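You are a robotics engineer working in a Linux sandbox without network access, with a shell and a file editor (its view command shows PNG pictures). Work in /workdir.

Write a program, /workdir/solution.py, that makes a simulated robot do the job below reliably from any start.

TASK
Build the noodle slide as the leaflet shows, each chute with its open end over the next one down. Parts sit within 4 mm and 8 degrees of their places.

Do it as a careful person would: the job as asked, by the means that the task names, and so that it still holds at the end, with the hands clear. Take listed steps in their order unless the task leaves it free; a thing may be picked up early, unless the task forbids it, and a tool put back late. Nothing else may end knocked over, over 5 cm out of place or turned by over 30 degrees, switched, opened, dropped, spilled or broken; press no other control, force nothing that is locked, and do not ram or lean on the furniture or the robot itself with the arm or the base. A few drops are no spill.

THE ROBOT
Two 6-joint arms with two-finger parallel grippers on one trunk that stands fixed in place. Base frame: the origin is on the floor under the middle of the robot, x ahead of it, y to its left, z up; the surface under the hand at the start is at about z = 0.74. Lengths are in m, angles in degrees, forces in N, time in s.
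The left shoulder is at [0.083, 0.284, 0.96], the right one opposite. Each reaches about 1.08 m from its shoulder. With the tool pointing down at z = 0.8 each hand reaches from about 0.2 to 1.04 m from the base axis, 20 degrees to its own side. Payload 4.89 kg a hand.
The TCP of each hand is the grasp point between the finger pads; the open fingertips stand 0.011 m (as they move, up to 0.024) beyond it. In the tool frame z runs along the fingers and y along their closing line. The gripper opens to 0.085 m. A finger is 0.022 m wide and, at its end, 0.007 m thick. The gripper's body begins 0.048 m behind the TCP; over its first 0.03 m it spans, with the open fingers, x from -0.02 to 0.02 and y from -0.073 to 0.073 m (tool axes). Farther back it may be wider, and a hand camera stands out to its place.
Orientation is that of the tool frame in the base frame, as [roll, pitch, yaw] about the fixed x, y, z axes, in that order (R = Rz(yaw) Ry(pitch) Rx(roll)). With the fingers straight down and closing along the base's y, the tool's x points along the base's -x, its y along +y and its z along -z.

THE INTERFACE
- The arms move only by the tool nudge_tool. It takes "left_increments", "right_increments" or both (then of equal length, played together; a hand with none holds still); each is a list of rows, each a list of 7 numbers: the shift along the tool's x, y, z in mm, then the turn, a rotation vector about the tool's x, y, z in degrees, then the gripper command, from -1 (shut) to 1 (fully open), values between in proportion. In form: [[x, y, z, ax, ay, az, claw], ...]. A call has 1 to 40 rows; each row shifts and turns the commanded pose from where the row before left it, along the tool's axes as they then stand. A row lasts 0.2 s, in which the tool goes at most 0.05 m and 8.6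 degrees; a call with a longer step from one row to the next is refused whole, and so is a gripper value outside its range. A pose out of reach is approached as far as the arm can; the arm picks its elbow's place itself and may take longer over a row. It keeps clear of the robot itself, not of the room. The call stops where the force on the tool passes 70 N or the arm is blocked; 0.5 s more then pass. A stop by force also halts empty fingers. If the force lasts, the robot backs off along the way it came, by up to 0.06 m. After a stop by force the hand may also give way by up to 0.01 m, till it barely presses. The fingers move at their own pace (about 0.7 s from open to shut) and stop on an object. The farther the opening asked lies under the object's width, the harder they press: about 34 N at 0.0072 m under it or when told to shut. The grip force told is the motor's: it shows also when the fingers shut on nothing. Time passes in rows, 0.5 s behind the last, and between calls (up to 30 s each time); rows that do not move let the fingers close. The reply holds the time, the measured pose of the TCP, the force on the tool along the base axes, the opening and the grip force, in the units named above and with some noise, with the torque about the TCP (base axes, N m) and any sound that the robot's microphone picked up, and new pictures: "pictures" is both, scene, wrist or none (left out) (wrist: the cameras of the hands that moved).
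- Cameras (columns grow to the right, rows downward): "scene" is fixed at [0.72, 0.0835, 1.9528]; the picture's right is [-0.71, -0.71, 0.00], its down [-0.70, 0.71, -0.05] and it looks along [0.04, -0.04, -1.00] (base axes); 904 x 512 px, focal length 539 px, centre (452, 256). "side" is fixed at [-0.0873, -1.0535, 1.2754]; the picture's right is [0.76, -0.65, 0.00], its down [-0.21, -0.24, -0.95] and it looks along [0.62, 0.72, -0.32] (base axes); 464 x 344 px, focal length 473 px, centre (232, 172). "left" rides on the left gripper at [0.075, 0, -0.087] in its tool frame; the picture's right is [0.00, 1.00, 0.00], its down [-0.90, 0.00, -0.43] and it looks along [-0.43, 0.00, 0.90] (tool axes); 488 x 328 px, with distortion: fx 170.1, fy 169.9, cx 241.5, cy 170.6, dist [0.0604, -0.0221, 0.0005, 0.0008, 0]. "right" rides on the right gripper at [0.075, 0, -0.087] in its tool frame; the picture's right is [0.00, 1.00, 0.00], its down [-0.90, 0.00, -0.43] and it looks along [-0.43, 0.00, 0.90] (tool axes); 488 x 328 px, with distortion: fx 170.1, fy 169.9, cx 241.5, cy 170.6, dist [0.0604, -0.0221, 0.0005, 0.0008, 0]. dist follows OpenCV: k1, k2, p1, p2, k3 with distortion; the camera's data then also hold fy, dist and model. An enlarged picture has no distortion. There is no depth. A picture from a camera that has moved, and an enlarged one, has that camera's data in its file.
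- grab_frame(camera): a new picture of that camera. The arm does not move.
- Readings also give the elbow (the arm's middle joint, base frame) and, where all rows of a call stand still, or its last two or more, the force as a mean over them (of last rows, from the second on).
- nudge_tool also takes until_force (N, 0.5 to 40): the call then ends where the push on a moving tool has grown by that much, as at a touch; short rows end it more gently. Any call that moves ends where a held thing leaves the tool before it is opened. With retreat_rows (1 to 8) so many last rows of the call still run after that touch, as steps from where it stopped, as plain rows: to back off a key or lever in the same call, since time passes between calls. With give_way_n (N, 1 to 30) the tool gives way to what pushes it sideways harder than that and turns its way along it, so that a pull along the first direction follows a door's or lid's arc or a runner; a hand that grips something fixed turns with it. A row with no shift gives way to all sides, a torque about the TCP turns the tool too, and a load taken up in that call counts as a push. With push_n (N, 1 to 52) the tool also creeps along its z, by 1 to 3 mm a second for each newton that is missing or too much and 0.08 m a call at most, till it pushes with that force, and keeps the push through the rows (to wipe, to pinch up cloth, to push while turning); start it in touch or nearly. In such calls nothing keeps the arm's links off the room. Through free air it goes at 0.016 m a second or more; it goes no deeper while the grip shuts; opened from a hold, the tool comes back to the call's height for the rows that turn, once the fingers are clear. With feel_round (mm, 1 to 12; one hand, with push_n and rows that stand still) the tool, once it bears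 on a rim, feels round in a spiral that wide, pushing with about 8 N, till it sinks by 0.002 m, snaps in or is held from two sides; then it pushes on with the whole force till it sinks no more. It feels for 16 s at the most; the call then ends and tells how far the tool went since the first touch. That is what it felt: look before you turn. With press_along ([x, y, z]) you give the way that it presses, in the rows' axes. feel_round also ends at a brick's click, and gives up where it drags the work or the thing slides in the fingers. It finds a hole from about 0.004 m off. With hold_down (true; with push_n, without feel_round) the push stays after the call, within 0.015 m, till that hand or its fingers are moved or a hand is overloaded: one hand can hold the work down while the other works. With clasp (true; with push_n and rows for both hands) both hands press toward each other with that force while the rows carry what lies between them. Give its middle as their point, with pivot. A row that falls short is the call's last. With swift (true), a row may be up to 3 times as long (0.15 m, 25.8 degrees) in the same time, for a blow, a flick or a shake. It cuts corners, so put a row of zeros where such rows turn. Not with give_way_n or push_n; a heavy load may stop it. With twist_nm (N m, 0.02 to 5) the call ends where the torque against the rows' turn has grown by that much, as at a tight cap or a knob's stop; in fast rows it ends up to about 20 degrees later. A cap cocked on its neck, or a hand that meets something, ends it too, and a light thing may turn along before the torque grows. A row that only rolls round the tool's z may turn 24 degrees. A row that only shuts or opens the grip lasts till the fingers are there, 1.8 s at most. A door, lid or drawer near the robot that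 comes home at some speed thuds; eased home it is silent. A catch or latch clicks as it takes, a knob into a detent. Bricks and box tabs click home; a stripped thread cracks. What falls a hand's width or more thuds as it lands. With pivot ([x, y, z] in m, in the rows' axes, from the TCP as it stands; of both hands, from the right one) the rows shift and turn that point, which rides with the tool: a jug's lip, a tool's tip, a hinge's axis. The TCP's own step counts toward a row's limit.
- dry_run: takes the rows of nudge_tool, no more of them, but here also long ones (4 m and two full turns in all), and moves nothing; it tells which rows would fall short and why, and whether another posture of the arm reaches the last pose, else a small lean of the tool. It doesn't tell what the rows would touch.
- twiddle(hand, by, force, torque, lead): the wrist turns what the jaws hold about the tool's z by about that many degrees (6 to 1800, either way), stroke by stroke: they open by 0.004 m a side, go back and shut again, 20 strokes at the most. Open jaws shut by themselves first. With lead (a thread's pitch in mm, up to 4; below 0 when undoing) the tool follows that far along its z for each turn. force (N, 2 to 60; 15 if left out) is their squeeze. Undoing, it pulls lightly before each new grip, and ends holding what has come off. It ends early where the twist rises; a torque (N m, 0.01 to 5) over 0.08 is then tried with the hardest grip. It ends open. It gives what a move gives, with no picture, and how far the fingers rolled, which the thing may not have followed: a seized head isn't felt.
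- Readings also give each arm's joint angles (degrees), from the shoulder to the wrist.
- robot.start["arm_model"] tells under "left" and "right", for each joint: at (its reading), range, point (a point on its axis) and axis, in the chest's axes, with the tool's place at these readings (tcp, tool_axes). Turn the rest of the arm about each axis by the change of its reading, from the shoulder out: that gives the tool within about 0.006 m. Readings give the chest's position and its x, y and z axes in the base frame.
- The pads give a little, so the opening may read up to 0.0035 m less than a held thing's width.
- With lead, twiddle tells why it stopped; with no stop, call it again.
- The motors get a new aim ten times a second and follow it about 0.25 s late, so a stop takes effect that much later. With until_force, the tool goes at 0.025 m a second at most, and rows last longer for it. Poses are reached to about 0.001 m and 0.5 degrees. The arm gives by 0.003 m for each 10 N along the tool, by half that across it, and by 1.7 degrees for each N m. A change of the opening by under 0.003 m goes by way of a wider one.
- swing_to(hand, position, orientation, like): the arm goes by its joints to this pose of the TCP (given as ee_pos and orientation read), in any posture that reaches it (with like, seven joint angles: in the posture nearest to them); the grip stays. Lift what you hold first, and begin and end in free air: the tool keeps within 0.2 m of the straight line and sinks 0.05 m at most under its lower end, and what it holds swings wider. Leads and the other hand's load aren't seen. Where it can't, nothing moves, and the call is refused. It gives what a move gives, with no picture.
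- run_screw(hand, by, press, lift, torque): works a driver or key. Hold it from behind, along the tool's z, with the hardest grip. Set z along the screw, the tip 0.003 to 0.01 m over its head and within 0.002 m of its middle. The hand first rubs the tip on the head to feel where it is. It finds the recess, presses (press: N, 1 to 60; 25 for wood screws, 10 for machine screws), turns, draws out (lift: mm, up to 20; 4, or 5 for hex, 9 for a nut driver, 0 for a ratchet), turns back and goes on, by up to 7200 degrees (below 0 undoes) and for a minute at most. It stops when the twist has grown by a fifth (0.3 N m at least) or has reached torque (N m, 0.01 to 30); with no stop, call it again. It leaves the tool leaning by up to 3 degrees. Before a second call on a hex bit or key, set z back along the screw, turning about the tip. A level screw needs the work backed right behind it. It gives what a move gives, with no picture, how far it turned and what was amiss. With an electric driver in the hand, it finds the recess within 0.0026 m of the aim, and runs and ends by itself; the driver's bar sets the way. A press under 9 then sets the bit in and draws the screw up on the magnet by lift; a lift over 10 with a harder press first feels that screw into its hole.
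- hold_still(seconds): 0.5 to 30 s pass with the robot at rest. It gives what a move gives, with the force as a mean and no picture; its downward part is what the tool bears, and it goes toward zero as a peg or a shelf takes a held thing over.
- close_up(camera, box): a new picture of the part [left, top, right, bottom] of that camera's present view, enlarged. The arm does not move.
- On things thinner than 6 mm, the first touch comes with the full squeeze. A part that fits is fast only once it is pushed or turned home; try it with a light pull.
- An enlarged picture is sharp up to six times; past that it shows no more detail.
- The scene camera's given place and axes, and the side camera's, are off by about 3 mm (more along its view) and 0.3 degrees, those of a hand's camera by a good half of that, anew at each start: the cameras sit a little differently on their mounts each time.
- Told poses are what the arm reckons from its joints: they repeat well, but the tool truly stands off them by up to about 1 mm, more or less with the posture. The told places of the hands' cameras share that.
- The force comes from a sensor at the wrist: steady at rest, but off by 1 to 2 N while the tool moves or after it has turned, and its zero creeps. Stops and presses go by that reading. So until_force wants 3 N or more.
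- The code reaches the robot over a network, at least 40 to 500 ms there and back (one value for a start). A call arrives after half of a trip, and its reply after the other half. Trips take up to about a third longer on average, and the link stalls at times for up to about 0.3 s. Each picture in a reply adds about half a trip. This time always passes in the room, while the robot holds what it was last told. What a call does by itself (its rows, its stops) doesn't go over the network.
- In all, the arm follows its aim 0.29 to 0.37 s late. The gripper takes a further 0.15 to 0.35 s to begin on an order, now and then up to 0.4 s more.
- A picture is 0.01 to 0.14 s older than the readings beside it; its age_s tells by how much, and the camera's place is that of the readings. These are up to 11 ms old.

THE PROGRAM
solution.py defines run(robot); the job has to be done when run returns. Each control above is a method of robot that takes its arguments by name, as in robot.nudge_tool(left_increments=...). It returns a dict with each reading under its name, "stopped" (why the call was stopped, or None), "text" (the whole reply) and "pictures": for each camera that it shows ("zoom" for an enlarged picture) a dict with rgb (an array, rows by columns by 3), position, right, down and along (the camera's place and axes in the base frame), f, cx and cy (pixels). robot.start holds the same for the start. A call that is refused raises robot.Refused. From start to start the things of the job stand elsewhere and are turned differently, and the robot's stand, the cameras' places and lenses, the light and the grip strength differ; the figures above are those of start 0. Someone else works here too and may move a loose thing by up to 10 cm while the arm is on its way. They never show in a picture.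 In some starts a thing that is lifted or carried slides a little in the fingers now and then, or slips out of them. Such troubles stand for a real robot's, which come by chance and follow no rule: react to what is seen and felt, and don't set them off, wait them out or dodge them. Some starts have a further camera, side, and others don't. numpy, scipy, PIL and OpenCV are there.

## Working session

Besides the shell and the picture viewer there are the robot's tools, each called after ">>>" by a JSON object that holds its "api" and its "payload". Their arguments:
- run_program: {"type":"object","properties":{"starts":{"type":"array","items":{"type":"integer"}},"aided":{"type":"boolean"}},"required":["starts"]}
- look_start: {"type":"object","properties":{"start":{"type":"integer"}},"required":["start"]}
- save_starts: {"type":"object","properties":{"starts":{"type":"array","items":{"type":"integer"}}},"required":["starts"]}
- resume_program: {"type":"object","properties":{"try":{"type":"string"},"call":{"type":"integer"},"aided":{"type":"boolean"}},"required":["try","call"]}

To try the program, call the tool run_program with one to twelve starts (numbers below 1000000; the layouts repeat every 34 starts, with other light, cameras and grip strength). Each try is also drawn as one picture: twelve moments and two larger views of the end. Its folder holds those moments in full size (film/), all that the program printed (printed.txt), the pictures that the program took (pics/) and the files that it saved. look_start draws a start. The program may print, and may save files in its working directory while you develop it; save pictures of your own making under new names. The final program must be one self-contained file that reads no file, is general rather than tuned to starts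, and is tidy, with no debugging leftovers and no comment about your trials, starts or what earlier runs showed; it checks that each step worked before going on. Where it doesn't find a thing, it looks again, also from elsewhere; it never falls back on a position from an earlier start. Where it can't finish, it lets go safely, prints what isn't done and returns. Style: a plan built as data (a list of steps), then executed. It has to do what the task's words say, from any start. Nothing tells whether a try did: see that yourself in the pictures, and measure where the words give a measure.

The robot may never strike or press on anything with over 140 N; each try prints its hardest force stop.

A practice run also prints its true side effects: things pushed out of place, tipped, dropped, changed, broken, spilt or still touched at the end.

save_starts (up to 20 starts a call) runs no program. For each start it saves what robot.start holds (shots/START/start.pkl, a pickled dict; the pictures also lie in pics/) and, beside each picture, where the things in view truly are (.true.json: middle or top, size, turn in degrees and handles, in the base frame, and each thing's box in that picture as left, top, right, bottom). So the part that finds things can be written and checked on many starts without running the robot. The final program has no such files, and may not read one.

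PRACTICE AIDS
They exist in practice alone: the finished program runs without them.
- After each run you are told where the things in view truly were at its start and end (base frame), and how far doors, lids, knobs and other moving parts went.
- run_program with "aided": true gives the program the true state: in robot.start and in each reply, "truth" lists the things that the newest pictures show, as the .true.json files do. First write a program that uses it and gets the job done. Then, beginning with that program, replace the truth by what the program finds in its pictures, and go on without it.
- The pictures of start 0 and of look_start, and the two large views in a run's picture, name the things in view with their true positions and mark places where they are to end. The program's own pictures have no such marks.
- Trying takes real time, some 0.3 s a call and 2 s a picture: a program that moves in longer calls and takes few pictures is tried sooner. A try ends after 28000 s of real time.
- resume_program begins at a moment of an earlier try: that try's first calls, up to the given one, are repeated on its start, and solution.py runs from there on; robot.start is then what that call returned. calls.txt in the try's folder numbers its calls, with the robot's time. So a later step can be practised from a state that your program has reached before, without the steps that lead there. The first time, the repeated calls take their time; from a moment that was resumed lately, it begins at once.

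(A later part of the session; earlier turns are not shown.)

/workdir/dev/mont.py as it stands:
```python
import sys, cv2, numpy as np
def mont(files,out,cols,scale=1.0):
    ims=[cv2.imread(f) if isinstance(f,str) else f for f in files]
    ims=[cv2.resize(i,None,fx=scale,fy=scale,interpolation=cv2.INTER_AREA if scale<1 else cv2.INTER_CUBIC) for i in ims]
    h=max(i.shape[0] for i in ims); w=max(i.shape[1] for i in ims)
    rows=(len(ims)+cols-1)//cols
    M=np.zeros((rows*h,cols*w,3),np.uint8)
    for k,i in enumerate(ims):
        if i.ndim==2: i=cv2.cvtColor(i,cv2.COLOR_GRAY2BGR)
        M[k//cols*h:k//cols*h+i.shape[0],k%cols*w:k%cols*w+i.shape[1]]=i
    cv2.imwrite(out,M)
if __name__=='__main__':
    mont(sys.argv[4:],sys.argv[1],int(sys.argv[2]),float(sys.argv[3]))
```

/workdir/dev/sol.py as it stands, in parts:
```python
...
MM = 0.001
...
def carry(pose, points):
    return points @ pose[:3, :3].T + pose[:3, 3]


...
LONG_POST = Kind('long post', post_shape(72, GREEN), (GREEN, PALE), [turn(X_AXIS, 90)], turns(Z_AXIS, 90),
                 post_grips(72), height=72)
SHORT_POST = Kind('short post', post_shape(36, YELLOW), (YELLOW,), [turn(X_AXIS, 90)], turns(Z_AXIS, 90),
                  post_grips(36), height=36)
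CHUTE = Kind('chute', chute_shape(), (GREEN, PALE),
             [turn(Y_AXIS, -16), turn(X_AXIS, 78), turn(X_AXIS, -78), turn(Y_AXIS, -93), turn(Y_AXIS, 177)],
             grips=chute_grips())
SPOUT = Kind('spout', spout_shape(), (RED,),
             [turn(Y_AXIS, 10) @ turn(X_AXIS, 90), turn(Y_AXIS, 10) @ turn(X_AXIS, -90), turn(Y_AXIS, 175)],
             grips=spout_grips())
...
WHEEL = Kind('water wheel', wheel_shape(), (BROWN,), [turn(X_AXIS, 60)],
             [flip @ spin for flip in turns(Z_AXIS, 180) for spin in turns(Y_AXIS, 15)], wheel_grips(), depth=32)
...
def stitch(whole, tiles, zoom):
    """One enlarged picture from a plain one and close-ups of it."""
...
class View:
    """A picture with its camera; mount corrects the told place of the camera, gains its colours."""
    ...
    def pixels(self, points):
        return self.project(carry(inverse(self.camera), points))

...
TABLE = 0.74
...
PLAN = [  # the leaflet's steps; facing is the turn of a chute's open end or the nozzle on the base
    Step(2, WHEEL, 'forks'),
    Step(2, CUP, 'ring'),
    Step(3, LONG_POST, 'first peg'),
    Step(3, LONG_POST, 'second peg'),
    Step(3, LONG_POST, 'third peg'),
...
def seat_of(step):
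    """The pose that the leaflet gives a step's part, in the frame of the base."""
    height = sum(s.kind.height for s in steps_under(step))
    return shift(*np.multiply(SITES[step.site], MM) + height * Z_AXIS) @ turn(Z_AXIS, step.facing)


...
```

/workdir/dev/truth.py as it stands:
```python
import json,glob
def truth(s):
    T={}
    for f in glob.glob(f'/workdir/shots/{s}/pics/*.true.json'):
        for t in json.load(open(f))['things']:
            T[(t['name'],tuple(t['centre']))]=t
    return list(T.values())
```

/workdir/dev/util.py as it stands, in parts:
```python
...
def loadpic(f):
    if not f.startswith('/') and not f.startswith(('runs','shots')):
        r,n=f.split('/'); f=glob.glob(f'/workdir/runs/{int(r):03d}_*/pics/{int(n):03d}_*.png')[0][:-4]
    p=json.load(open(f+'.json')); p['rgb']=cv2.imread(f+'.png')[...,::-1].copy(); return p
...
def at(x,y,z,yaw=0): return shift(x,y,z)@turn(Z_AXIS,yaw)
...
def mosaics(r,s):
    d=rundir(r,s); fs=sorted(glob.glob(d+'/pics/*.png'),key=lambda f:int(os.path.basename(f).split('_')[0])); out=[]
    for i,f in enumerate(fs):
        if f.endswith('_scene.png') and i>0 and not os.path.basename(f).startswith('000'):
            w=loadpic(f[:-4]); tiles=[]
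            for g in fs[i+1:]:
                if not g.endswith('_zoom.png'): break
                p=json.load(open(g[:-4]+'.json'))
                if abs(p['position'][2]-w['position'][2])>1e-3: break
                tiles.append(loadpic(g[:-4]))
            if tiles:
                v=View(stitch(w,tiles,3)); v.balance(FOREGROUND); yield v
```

```bash
cd /workdir; ls runs/025_start32 runs/025_start32/film; python3 -c "
from PIL import Image
import glob
for f in sorted(glob.glob('runs/025_start32/film/*'))[-3:]+['runs/025_start32/film.png']: print(f,Image.open(f).size)
"; ls runs/025_start32/pics | tail -12; grep -n "SITES\b" -A8 src/25_kinds.py | head -30
```

```text
runs/025_start32:
calls.txt
film
film.png
pics
printed.txt
solution.py

runs/025_start32/film:
00_0s.png
01_38s.png
02_102s.png
03_150s.png
04_216s.png
05_303s.png
06_400s.png
07_552s.png
08_762s.png
09_901s.png
10_1055s.png
11_1143s.png
runs/025_start32/film/09_901s.png (640, 400)
runs/025_start32/film/10_1055s.png (640, 400)
runs/025_start32/film/11_1143s.png (640, 400)
runs/025_start32/film.png (1280, 1000)
589_zoom.json
589_zoom.png
590_zoom.json
590_zoom.png
591_zoom.json
591_zoom.png
592_zoom.json
592_zoom.png
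593_zoom.json
593_zoom.png
594_zoom.json
594_zoom.png
136:SITES = {'first peg': (-132.1, 80.4, 14), 'second peg': (-40.1, 80.4, 14), 'third peg': (64.9, 80.4, 14),
137-         'fourth peg': (124.9, 32.4, 14), 'fifth peg': (76.9, -31.6, 14),
138-         'ring': (-89.9, -34.8, 15.7), 'forks': (-12.1, -31.6, 42)}
139:PEGS = [site for site in SITES if site.endswith('peg')]
140-
141:BASE = Kind('base', base_shape(SITES), (BLUE, WHITE, DARK))
142-LEAFLET = Kind('leaflet', leaflet_shape(), (WHITE,))
143-LEAFLET.rests = [np.eye(4)]
144-LONG_POST = Kind('long post', post_shape(72, GREEN), (GREEN, PALE), [turn(X_AXIS, 90)], turns(Z_AXIS, 90),
145-                 post_grips(72), height=72)
146-SHORT_POST = Kind('short post', post_shape(36, YELLOW), (YELLOW,), [turn(X_AXIS, 90)], turns(Z_AXIS, 90),
147-                  post_grips(36), height=36)
148-CHUTE = Kind('chute', chute_shape(), (GREEN, PALE),
149-             [turn(Y_AXIS, -16), turn(X_AXIS, 78), turn(X_AXIS, -78), turn(Y_AXIS, -93), turn(Y_AXIS, 177)],
```

View /workdir/runs/025_start60/film.png

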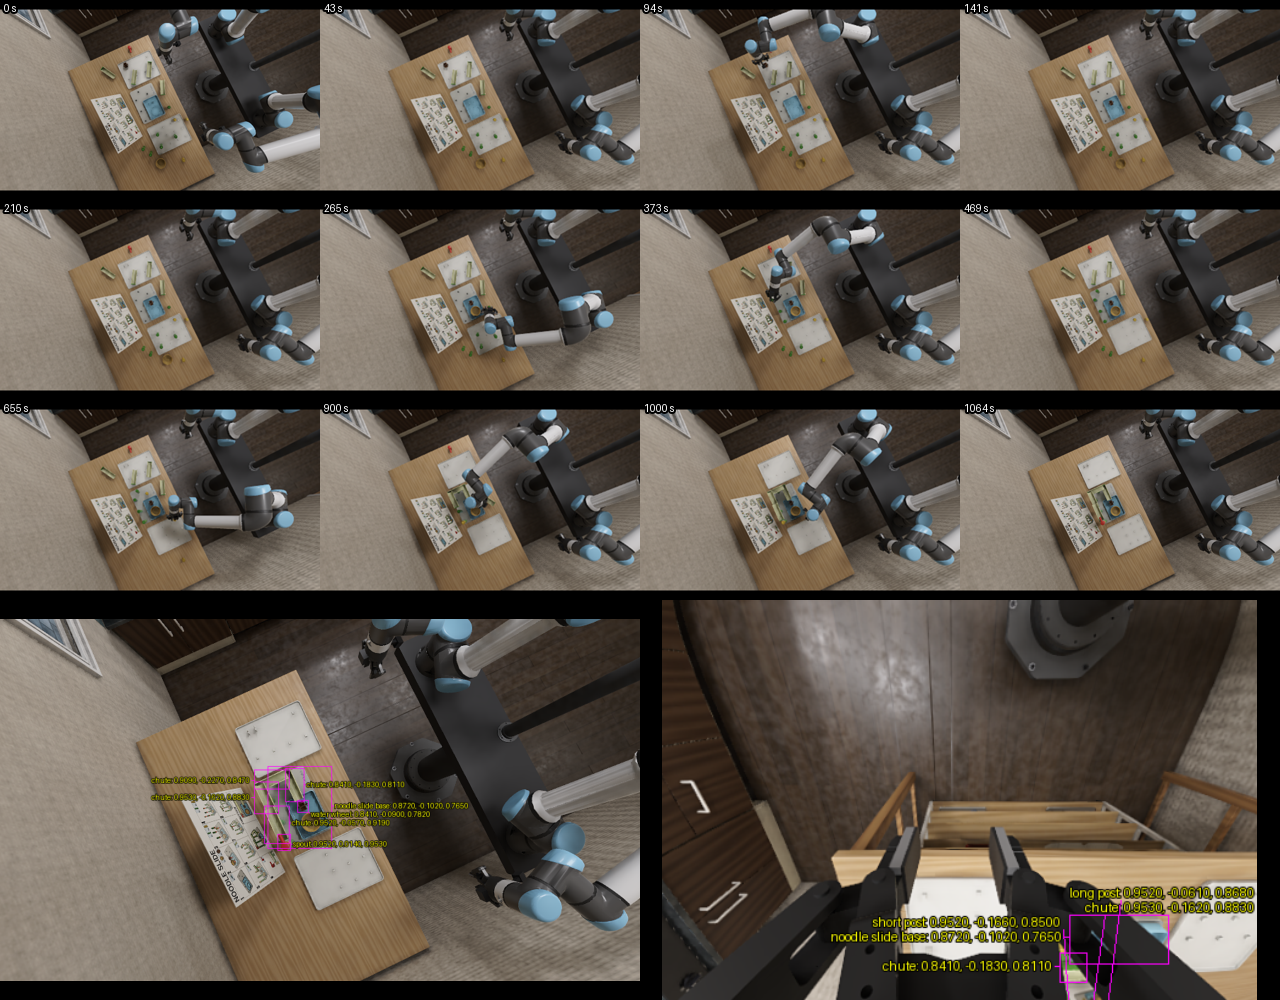

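```bash
cd /workdir/dev; cat ../runs/025_start60/printed.txt | head; tail -8 ../runs/025_start60/calls.txt; cat ../runs/025_start60/pics/$(ls ../runs/025_start60/pics | grep json | tail -1); sed -n 1,40p util.py; grep -n "def stitch" -A22 ../src/*.py; grep -n "^class View" -A45 ../src/*.py | cut -d- -f3- | head -70
```

```text
Setback: the cup is not in the fingers
515 1055.4 s close_up
516 1062.4 s nudge_tool
517 1062.6 s grab_frame
518 1062.9 s close_up
519 1063.2 s close_up
520 1063.5 s close_up
521 1063.8 s close_up
522 1064.0 s close_up
{"position": [0.7932, 0.0041, 1.9836], "right": [-0.9029, 0.4299, 0.0], "down": [0.4287, 0.9005, -0.0729], "along": [-0.0313, -0.0658, -0.9973], "f": 1188.0, "cx": 452.0, "cy": -254.3, "age_s": 0.04}import sys,json,glob,importlib,os
sys.path.insert(0,'/workdir/dev')
import numpy as np, cv2
from mont import mont
from truth import truth
src=''.join(open(f).read() for f in sorted(glob.glob('/workdir/src/*.py')))
open('/workdir/dev/sol.py','w').write(src)
import sol
from sol import *
def loadpic(f):
    if not f.startswith('/') and not f.startswith(('runs','shots')):
        r,n=f.split('/'); f=glob.glob(f'/workdir/runs/{int(r):03d}_*/pics/{int(n):03d}_*.png')[0][:-4]
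    p=json.load(open(f+'.json')); p['rgb']=cv2.imread(f+'.png')[...,::-1].copy(); return p
def draw(view,items,scale=2,screens=(),crop=None):
    im=cv2.resize(np.clip(view.image[...,::-1]*1.1,0,255).astype('u1'),None,fx=scale,fy=scale,interpolation=cv2.INTER_CUBIC)
    allp=[]
    for shape,pose in items:
        o=Outline(shape,pose,view,screens,most=700)
        px=view.pixels(carry(pose,o.points)); allp.append(px)
        for p in px: cv2.circle(im,tuple(np.rint((p+.5)*scale-.5).astype(int).tolist()),1 if scale>=2 else 0,(255,0,255),-1)
    if crop:
        px=np.concatenate(allp)
        if len(px):
            c=(px.min(0)+px.max(0))/2*scale; h=max((px.max(0)-px.min(0)).max()*scale/2+15,30)
            im=cv2.resize(cv2.getRectSubPix(im,(int(2*h),int(2*h)),tuple(map(float,c))),(crop,crop),interpolation=cv2.INTER_AREA)
        else: im=np.zeros((crop,crop,3),'u1')
    return im
def at(x,y,z,yaw=0): return shift(x,y,z)@turn(Z_AXIS,yaw)
def desc(P): return '%.1f %.1f %.1f yaw %.1f tilt %.1f'%(*(P[:3,3]*1000),math.degrees(math.atan2(P[1,0],P[0,0])),tilt_of(P))
MOUNT=np.eye(4); MOUNT[:3]=np.array([[0,1,0],[-.9023,0,-.4311],[-.4311,0,.9023],[.075,0,-.087]]).T
def handview(n,w=0.085,mount=np.eye(4)):
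    v=View(loadpic(n),mount); v.tool=v.told@inverse(MOUNT); v.w=w
    v.paint(v.blind,Gripper.at(w).hulls[:-1],v.tool); v.blind=cv2.dilate(v.blind,np.ones((3,3),'u1'),iterations=int(v.f*0.003/0.1))
    return v
PAL=np.array([(0,0,0),(0,160,0),(150,230,200),(0,230,255),(0,0,255),(20,50,110),(255,120,0),(70,70,70),(230,230,230),(150,120,170)],'u1')
REGION=np.array([(x,y,0.75) for x in (.62,1.0) for y in (-.55,.55)])
def scene(d,n=4):
    w=loadpic(f'{d}/pics/{n:03d}_scene'); tiles=[loadpic(f'{d}/pics/{k:03d}_zoom') for k in range(n+1,n+10)]
    v=View(stitch(w,tiles,3)); v.balance(REGION); return v
def topdown(v,img,res=1.0,x=(1.2,.57),y=(.7,-.75)):
../src/30_fit.py:38:def stitch(whole, tiles, zoom):
../src/30_fit.py-39-    """One enlarged picture from a plain one and close-ups of it."""
../src/30_fit.py-40-    out = dict(whole, f=whole['f'] * zoom, cx=whole['cx'] * zoom, cy=whole['cy'] * zoom,
../src/30_fit.py-41-               rgb=cv2.resize(whole['rgb'], None, fx=zoom, fy=zoom, interpolation=cv2.INTER_CUBIC))
../src/30_fit.py-42-    size = out['rgb'].shape[1::-1]
../src/30_fit.py-43-    for tile in tiles:
../src/30_fit.py-44-        scale = out['f'] / tile['f']
../src/30_fit.py-45-        warp = np.array([[scale, 0, out['cx'] - 0.5 - scale * (tile['cx'] - 0.5)],
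../src/30_fit.py-46-                         [0, scale, out['cy'] - 0.5 - scale * (tile['cy'] - 0.5)]])
../src/30_fit.py-47-        covered = cv2.warpAffine(np.full(tile['rgb'].shape[:2], 255, np.uint8), warp, size) == 255
../src/30_fit.py-48-        sharp = cv2.warpAffine(tile['rgb'], warp, size)[covered]
../src/30_fit.py-49-        out['rgb'][covered] = np.clip(sharp * np.float32(out['rgb'][covered].mean(0) / sharp.mean(0)), 0, 255)
../src/30_fit.py-50-    return out
../src/30_fit.py-51-
../src/30_fit.py-52-
../src/30_fit.py-53-class View:
../src/30_fit.py-54-    """A picture with its camera; mount corrects the told place of the camera, gains its colours."""
../src/30_fit.py-55-
../src/30_fit.py-56-    def __init__(self, picture, mount=np.eye(4), gains=(1.0, 1.0, 1.0)):
../src/30_fit.py-57-        self.told = np.eye(4)
../src/30_fit.py-58-        self.told[:3] = np.array([picture[k] for k in ('right', 'down', 'along', 'position')]).T
../src/30_fit.py-59-        self.told[:3, :3] = Rotation.from_matrix(self.told[:3, :3]).as_matrix()
../src/30_fit.py-60-        self.mount = mount
../src/30_fit.py:53:class View:
    """A picture with its camera; mount corrects the told place of the camera, gains its colours."""

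    def __init__(self, picture, mount=np.eye(4), gains=(1.0, 1.0, 1.0)):
        self.told = np.eye(4)
        self.told[:3] = np.array([picture[k] for k in ('right', 'down', 'along', 'position')]).T
        self.told[:3, :3] = Rotation.from_matrix(self.told[:3, :3]).as_matrix()
        self.mount = mount
        self.f, self.centre = picture['f'], np.array([picture['cx'], picture['cy']]) - 0.5
        self.rgb = np.ascontiguousarray(picture['rgb'])
        self.size = np.array(self.rgb.shape[1::-1])
        self.blind = np.zeros(self.rgb.shape[:2], np.uint8)
        self.develop(gains)

    def develop(self, gains):
        smooth = cv2.GaussianBlur(self.rgb.astype(np.float32), (0, 0), 0.8) * np.float32(gains)
        self.image = smooth * np.float32(180 / np.percentile(smooth[::4, ::4].max(2), 85))
        self.labels = label_colours(cv2.GaussianBlur(self.image, (0, 0), 1.0))

    def balance(self, region):
        """Take the palest things within a convex region for white; returns the gains."""
        inside = self.paint(np.zeros_like(self.blind), [region]) > self.blind
        colours = cv2.GaussianBlur(self.rgb, (0, 0), 1.5)[inside].astype(float)
        white = np.median(colours[colours.min(1) >= np.percentile(colours.min(1), 80)], axis=0)
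        self.develop(white.mean() / white)
        return white.mean() / white

    @property
    def camera(self):
        return self.told @ self.mount

    def project(self, points):
        """Pixels of points given in the camera's frame."""
        return self.f * points[..., :2] / np.maximum(points[..., 2:], 1e-4) + self.centre

    def pixels(self, points):
        return self.project(carry(inverse(self.camera), points))

    def point(self, pixel, height):
        """Where the ray through a pixel passes that height."""
        ray = self.camera[:3, :3] @ np.r_[(np.asarray(pixel) - self.centre) / self.f, 1]
        return self.camera[:3, 3] + ray * (height - self.camera[2, 3]) / min(ray[2], -0.05)

    def density(self, point):
        """Pixels per millimetre at a point."""
        return self.f * MM / max(carry(inverse(self.camera), point)[2], 0.03)
```

```bash
cd /workdir/dev; cat > ends.py <<'E'
from util import *
# base; short posts; long posts; chutes; spout; wheel  (x y z in mm, yaw)
D={32:"850 154 -85|919 293 922 5,935 96 850 95,825 74 778 -85|927 201 796 -177,927 201 868 5,936 96 796 -86,919 293 796 5,893 32 796 6,919 292 868 5|825 70 811 95,935 101 883 -86,897 32 847 -175,926 205 919 -85|920 277 953 -85|818 164 782 -85",
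33:"849 -64 -90|929 69 922 -180,930 -128 850 0,818 -141 778 91|929 -23 796 90,929 69 796 -179,929 69 868 1,929 -23 868 0,882 -189 796 -89,930 -128 796 0|886 -189 847 -179,817 -145 811 91,929 -18 919 -89,930 -124 883 -90|929 53 953 -90|817 -52 782 -90",
54:"832 -42 -88|803 -120 778 91,914 -104 850 -88,908 92 922 1|911 0 796 -87,868 -166 796 -88,914 -105 796 -178,911 0 868 -87,908 92 868 92,908 92 796 -178|803 -125 811 91,914 -100 883 -88,873 -166 847 -178,911 5 919 -88|908 76 953 -89|800 -31 782 -87",
55:"874 -50 -86|847 -128 778 -87,959 -109 850 -86,945 87 922 94|951 -5 868 -88,914 -173 796 -86,946 87 868 -86,952 -5 796 3,946 87 796 -86,958 -110 796 94|919 -173 847 -176,951 -1 919 -87,847 -133 811 93,959 -105 883 -86|946 71 953 -86|841 -39 782 -86",
56:"861 18 -88|943 -44 850 2,831 -60 778 -178,937 152 922 91|937 152 796 92,897 -106 796 -88,943 -45 796 2,940 60 868 92,940 60 796 -88,937 153 868 2|943 -40 883 -88,831 -65 811 92,901 -106 847 -178,940 64 919 -88|937 136 953 -89|828 28 782 -88",
57:"851 -38 -5|923 36 850 -95,925 -76 778 -95,726 53 922 -5|726 53 796 85,818 45 868 -95,726 53 868 -95,818 45 796 -95,978 -16 796 -95,923 36 796 -5|979 -12 847 -95,929 -76 811 175,919 36 883 -5,813 45 919 -5|742 51 953 -5|836 -69 782 -5",
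58:"841 -49 -93|918 -118 850 -93,806 -124 778 177,927 79 922 88|923 -13 796 177,867 -175 796 88,918 -118 796 87,927 79 796 177,923 -12 868 -92,927 79 868 177|872 -176 847 178,918 -114 883 -93,805 -128 811 87,923 -8 919 -92|927 62 953 -92|809 -36 782 -93",
59:"858 -46 -96|818 -120 778 -96,931 -119 850 -6,951 77 922 -6|877 -174 796 84,942 -14 868 -6,951 77 796 84,951 77 868 84,931 -119 796 -97,942 -14 796 -6|931 -114 883 -96,882 -174 847 174,818 -124 811 84,942 -10 919 -96|950 62 953 -96|829 -31 782 84",
60:"872 -102 -90|951 30 922 -88,952 -166 850 91,841 -179 778 0|951 30 796 90,951 30 868 -90,904 -227 796 -178,952 -167 796 -179,952 -61 868 -179,952 -61 796 0|953 -162 883 -89,841 -183 811 90,909 -227 847 -179,952 -57 919 -89|952 14 953 -87|841 -90 782 -90",
61:"826 -7 -87|910 -68 850 -177,900 129 922 3,799 -85 778 -87|900 129 868 93,865 -130 796 -86,910 -67 796 93,904 37 868 -89,900 129 796 93,904 37 796 92|870 -129 847 -177,910 -64 883 -87,799 -90 811 93,904 41 919 -88|901 113 953 -88|796 3 782 -87",
62:"788 -126 -14|871 -65 850 -104,680 -16 922 -14,855 -176 778 166|871 -65 796 -104,917 -126 796 -14,680 -17 796 -104,680 -16 868 76,769 -39 868 76,769 -39 796 -104|859 -177 811 166,765 -38 919 -14,918 -122 847 -104,867 -64 883 -14|695 -20 953 -14|768 -154 782 -14",
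63:"835 5 -90|915 -61 850 -90,916 137 922 0,803 -72 778 90|915 45 796 1,915 137 796 90,915 45 868 -90,916 137 868 0,867 -120 796 90,915 -61 796 -90|803 -76 811 90,872 -120 847 -180,915 49 919 -90,915 -57 883 -90|916 120 953 -91|803 17 782 -90"}
ims=[]
for s,d in D.items():
    b,*groups=d.split('|'); x,y,yaw=map(float,b.split()); B=at(x*MM,y*MM,TABLE,yaw); worst=[0,0]
    for kind,g in zip((SHORT_POST,LONG_POST,CHUTE,SPOUT,WHEEL),groups):
        P=np.array([list(map(float,e.split())) for e in g.split(',')]); used=set()
        for st in [t for t in PLAN if t.kind is kind]:
            S=B@seat_of(st); m=carry(S,kind.shape.middle)/MM; k=np.linalg.norm(P[:,:3]-m,axis=1).argmin(); assert k not in used; used.add(k)
            per=360/len(kind.twins); e=(P[k,3]-yaw-st.facing+per/2)%per-per/2
            worst=[max(worst[0],np.linalg.norm(P[k,:3]-m)),max(worst[1],abs(e))]
    fs=sorted(glob.glob(f'/workdir/runs/025_start{s}/pics/*.png')); i=max(k for k,f in enumerate(fs) if f.endswith('scene.png'))
    w=loadpic(fs[i][:-4]); tiles=[t for t in (loadpic(f[:-4]) for f in fs[i+1:]) if t['position']==w['position']]
    v=View(stitch(w,tiles,3)); r=0.0008
    G=np.stack(np.meshgrid(np.arange(-.18,.2,r),np.arange(.15,-.14,-r),[.02]),-1)[:,:,0]
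    px=v.pixels(carry(B,G)).astype('f4'); im=cv2.remap(v.rgb[...,::-1].copy(),px[...,0],px[...,1],cv2.INTER_CUBIC)
    cv2.putText(im,str(s),(5,22),0,.8,(0,0,255),2); ims.append(im)
    print(s,'worst %.1f mm %.0f deg'%tuple(worst),len(fs)-i-1-len(tiles),'hand pictures after the last survey')
cv2.imwrite('o.png',np.vstack([np.hstack(ims[k:k+4]) for k in (0,4,8)]))
E
python3 ends.py
```

```text
32 worst 1.1 mm 2 deg 0 hand pictures after the last survey
33 worst 1.8 mm 1 deg 0 hand pictures after the last survey
54 worst 1.1 mm 1 deg 0 hand pictures after the last survey
55 worst 1.4 mm 2 deg 0 hand pictures after the last survey
56 worst 1.6 mm 1 deg 0 hand pictures after the last survey
57 worst 1.4 mm 0 deg 0 hand pictures after the last survey
58 worst 1.3 mm 1 deg 0 hand pictures after the last survey
59 worst 1.2 mm 1 deg 0 hand pictures after the last survey
60 worst 1.4 mm 3 deg 0 hand pictures after the last survey
61 worst 2.2 mm 2 deg 0 hand pictures after the last survey
62 worst 1.7 mm 0 deg 0 hand pictures after the last survey
63 worst 1.6 mm 1 deg 0 hand pictures after the last survey
```

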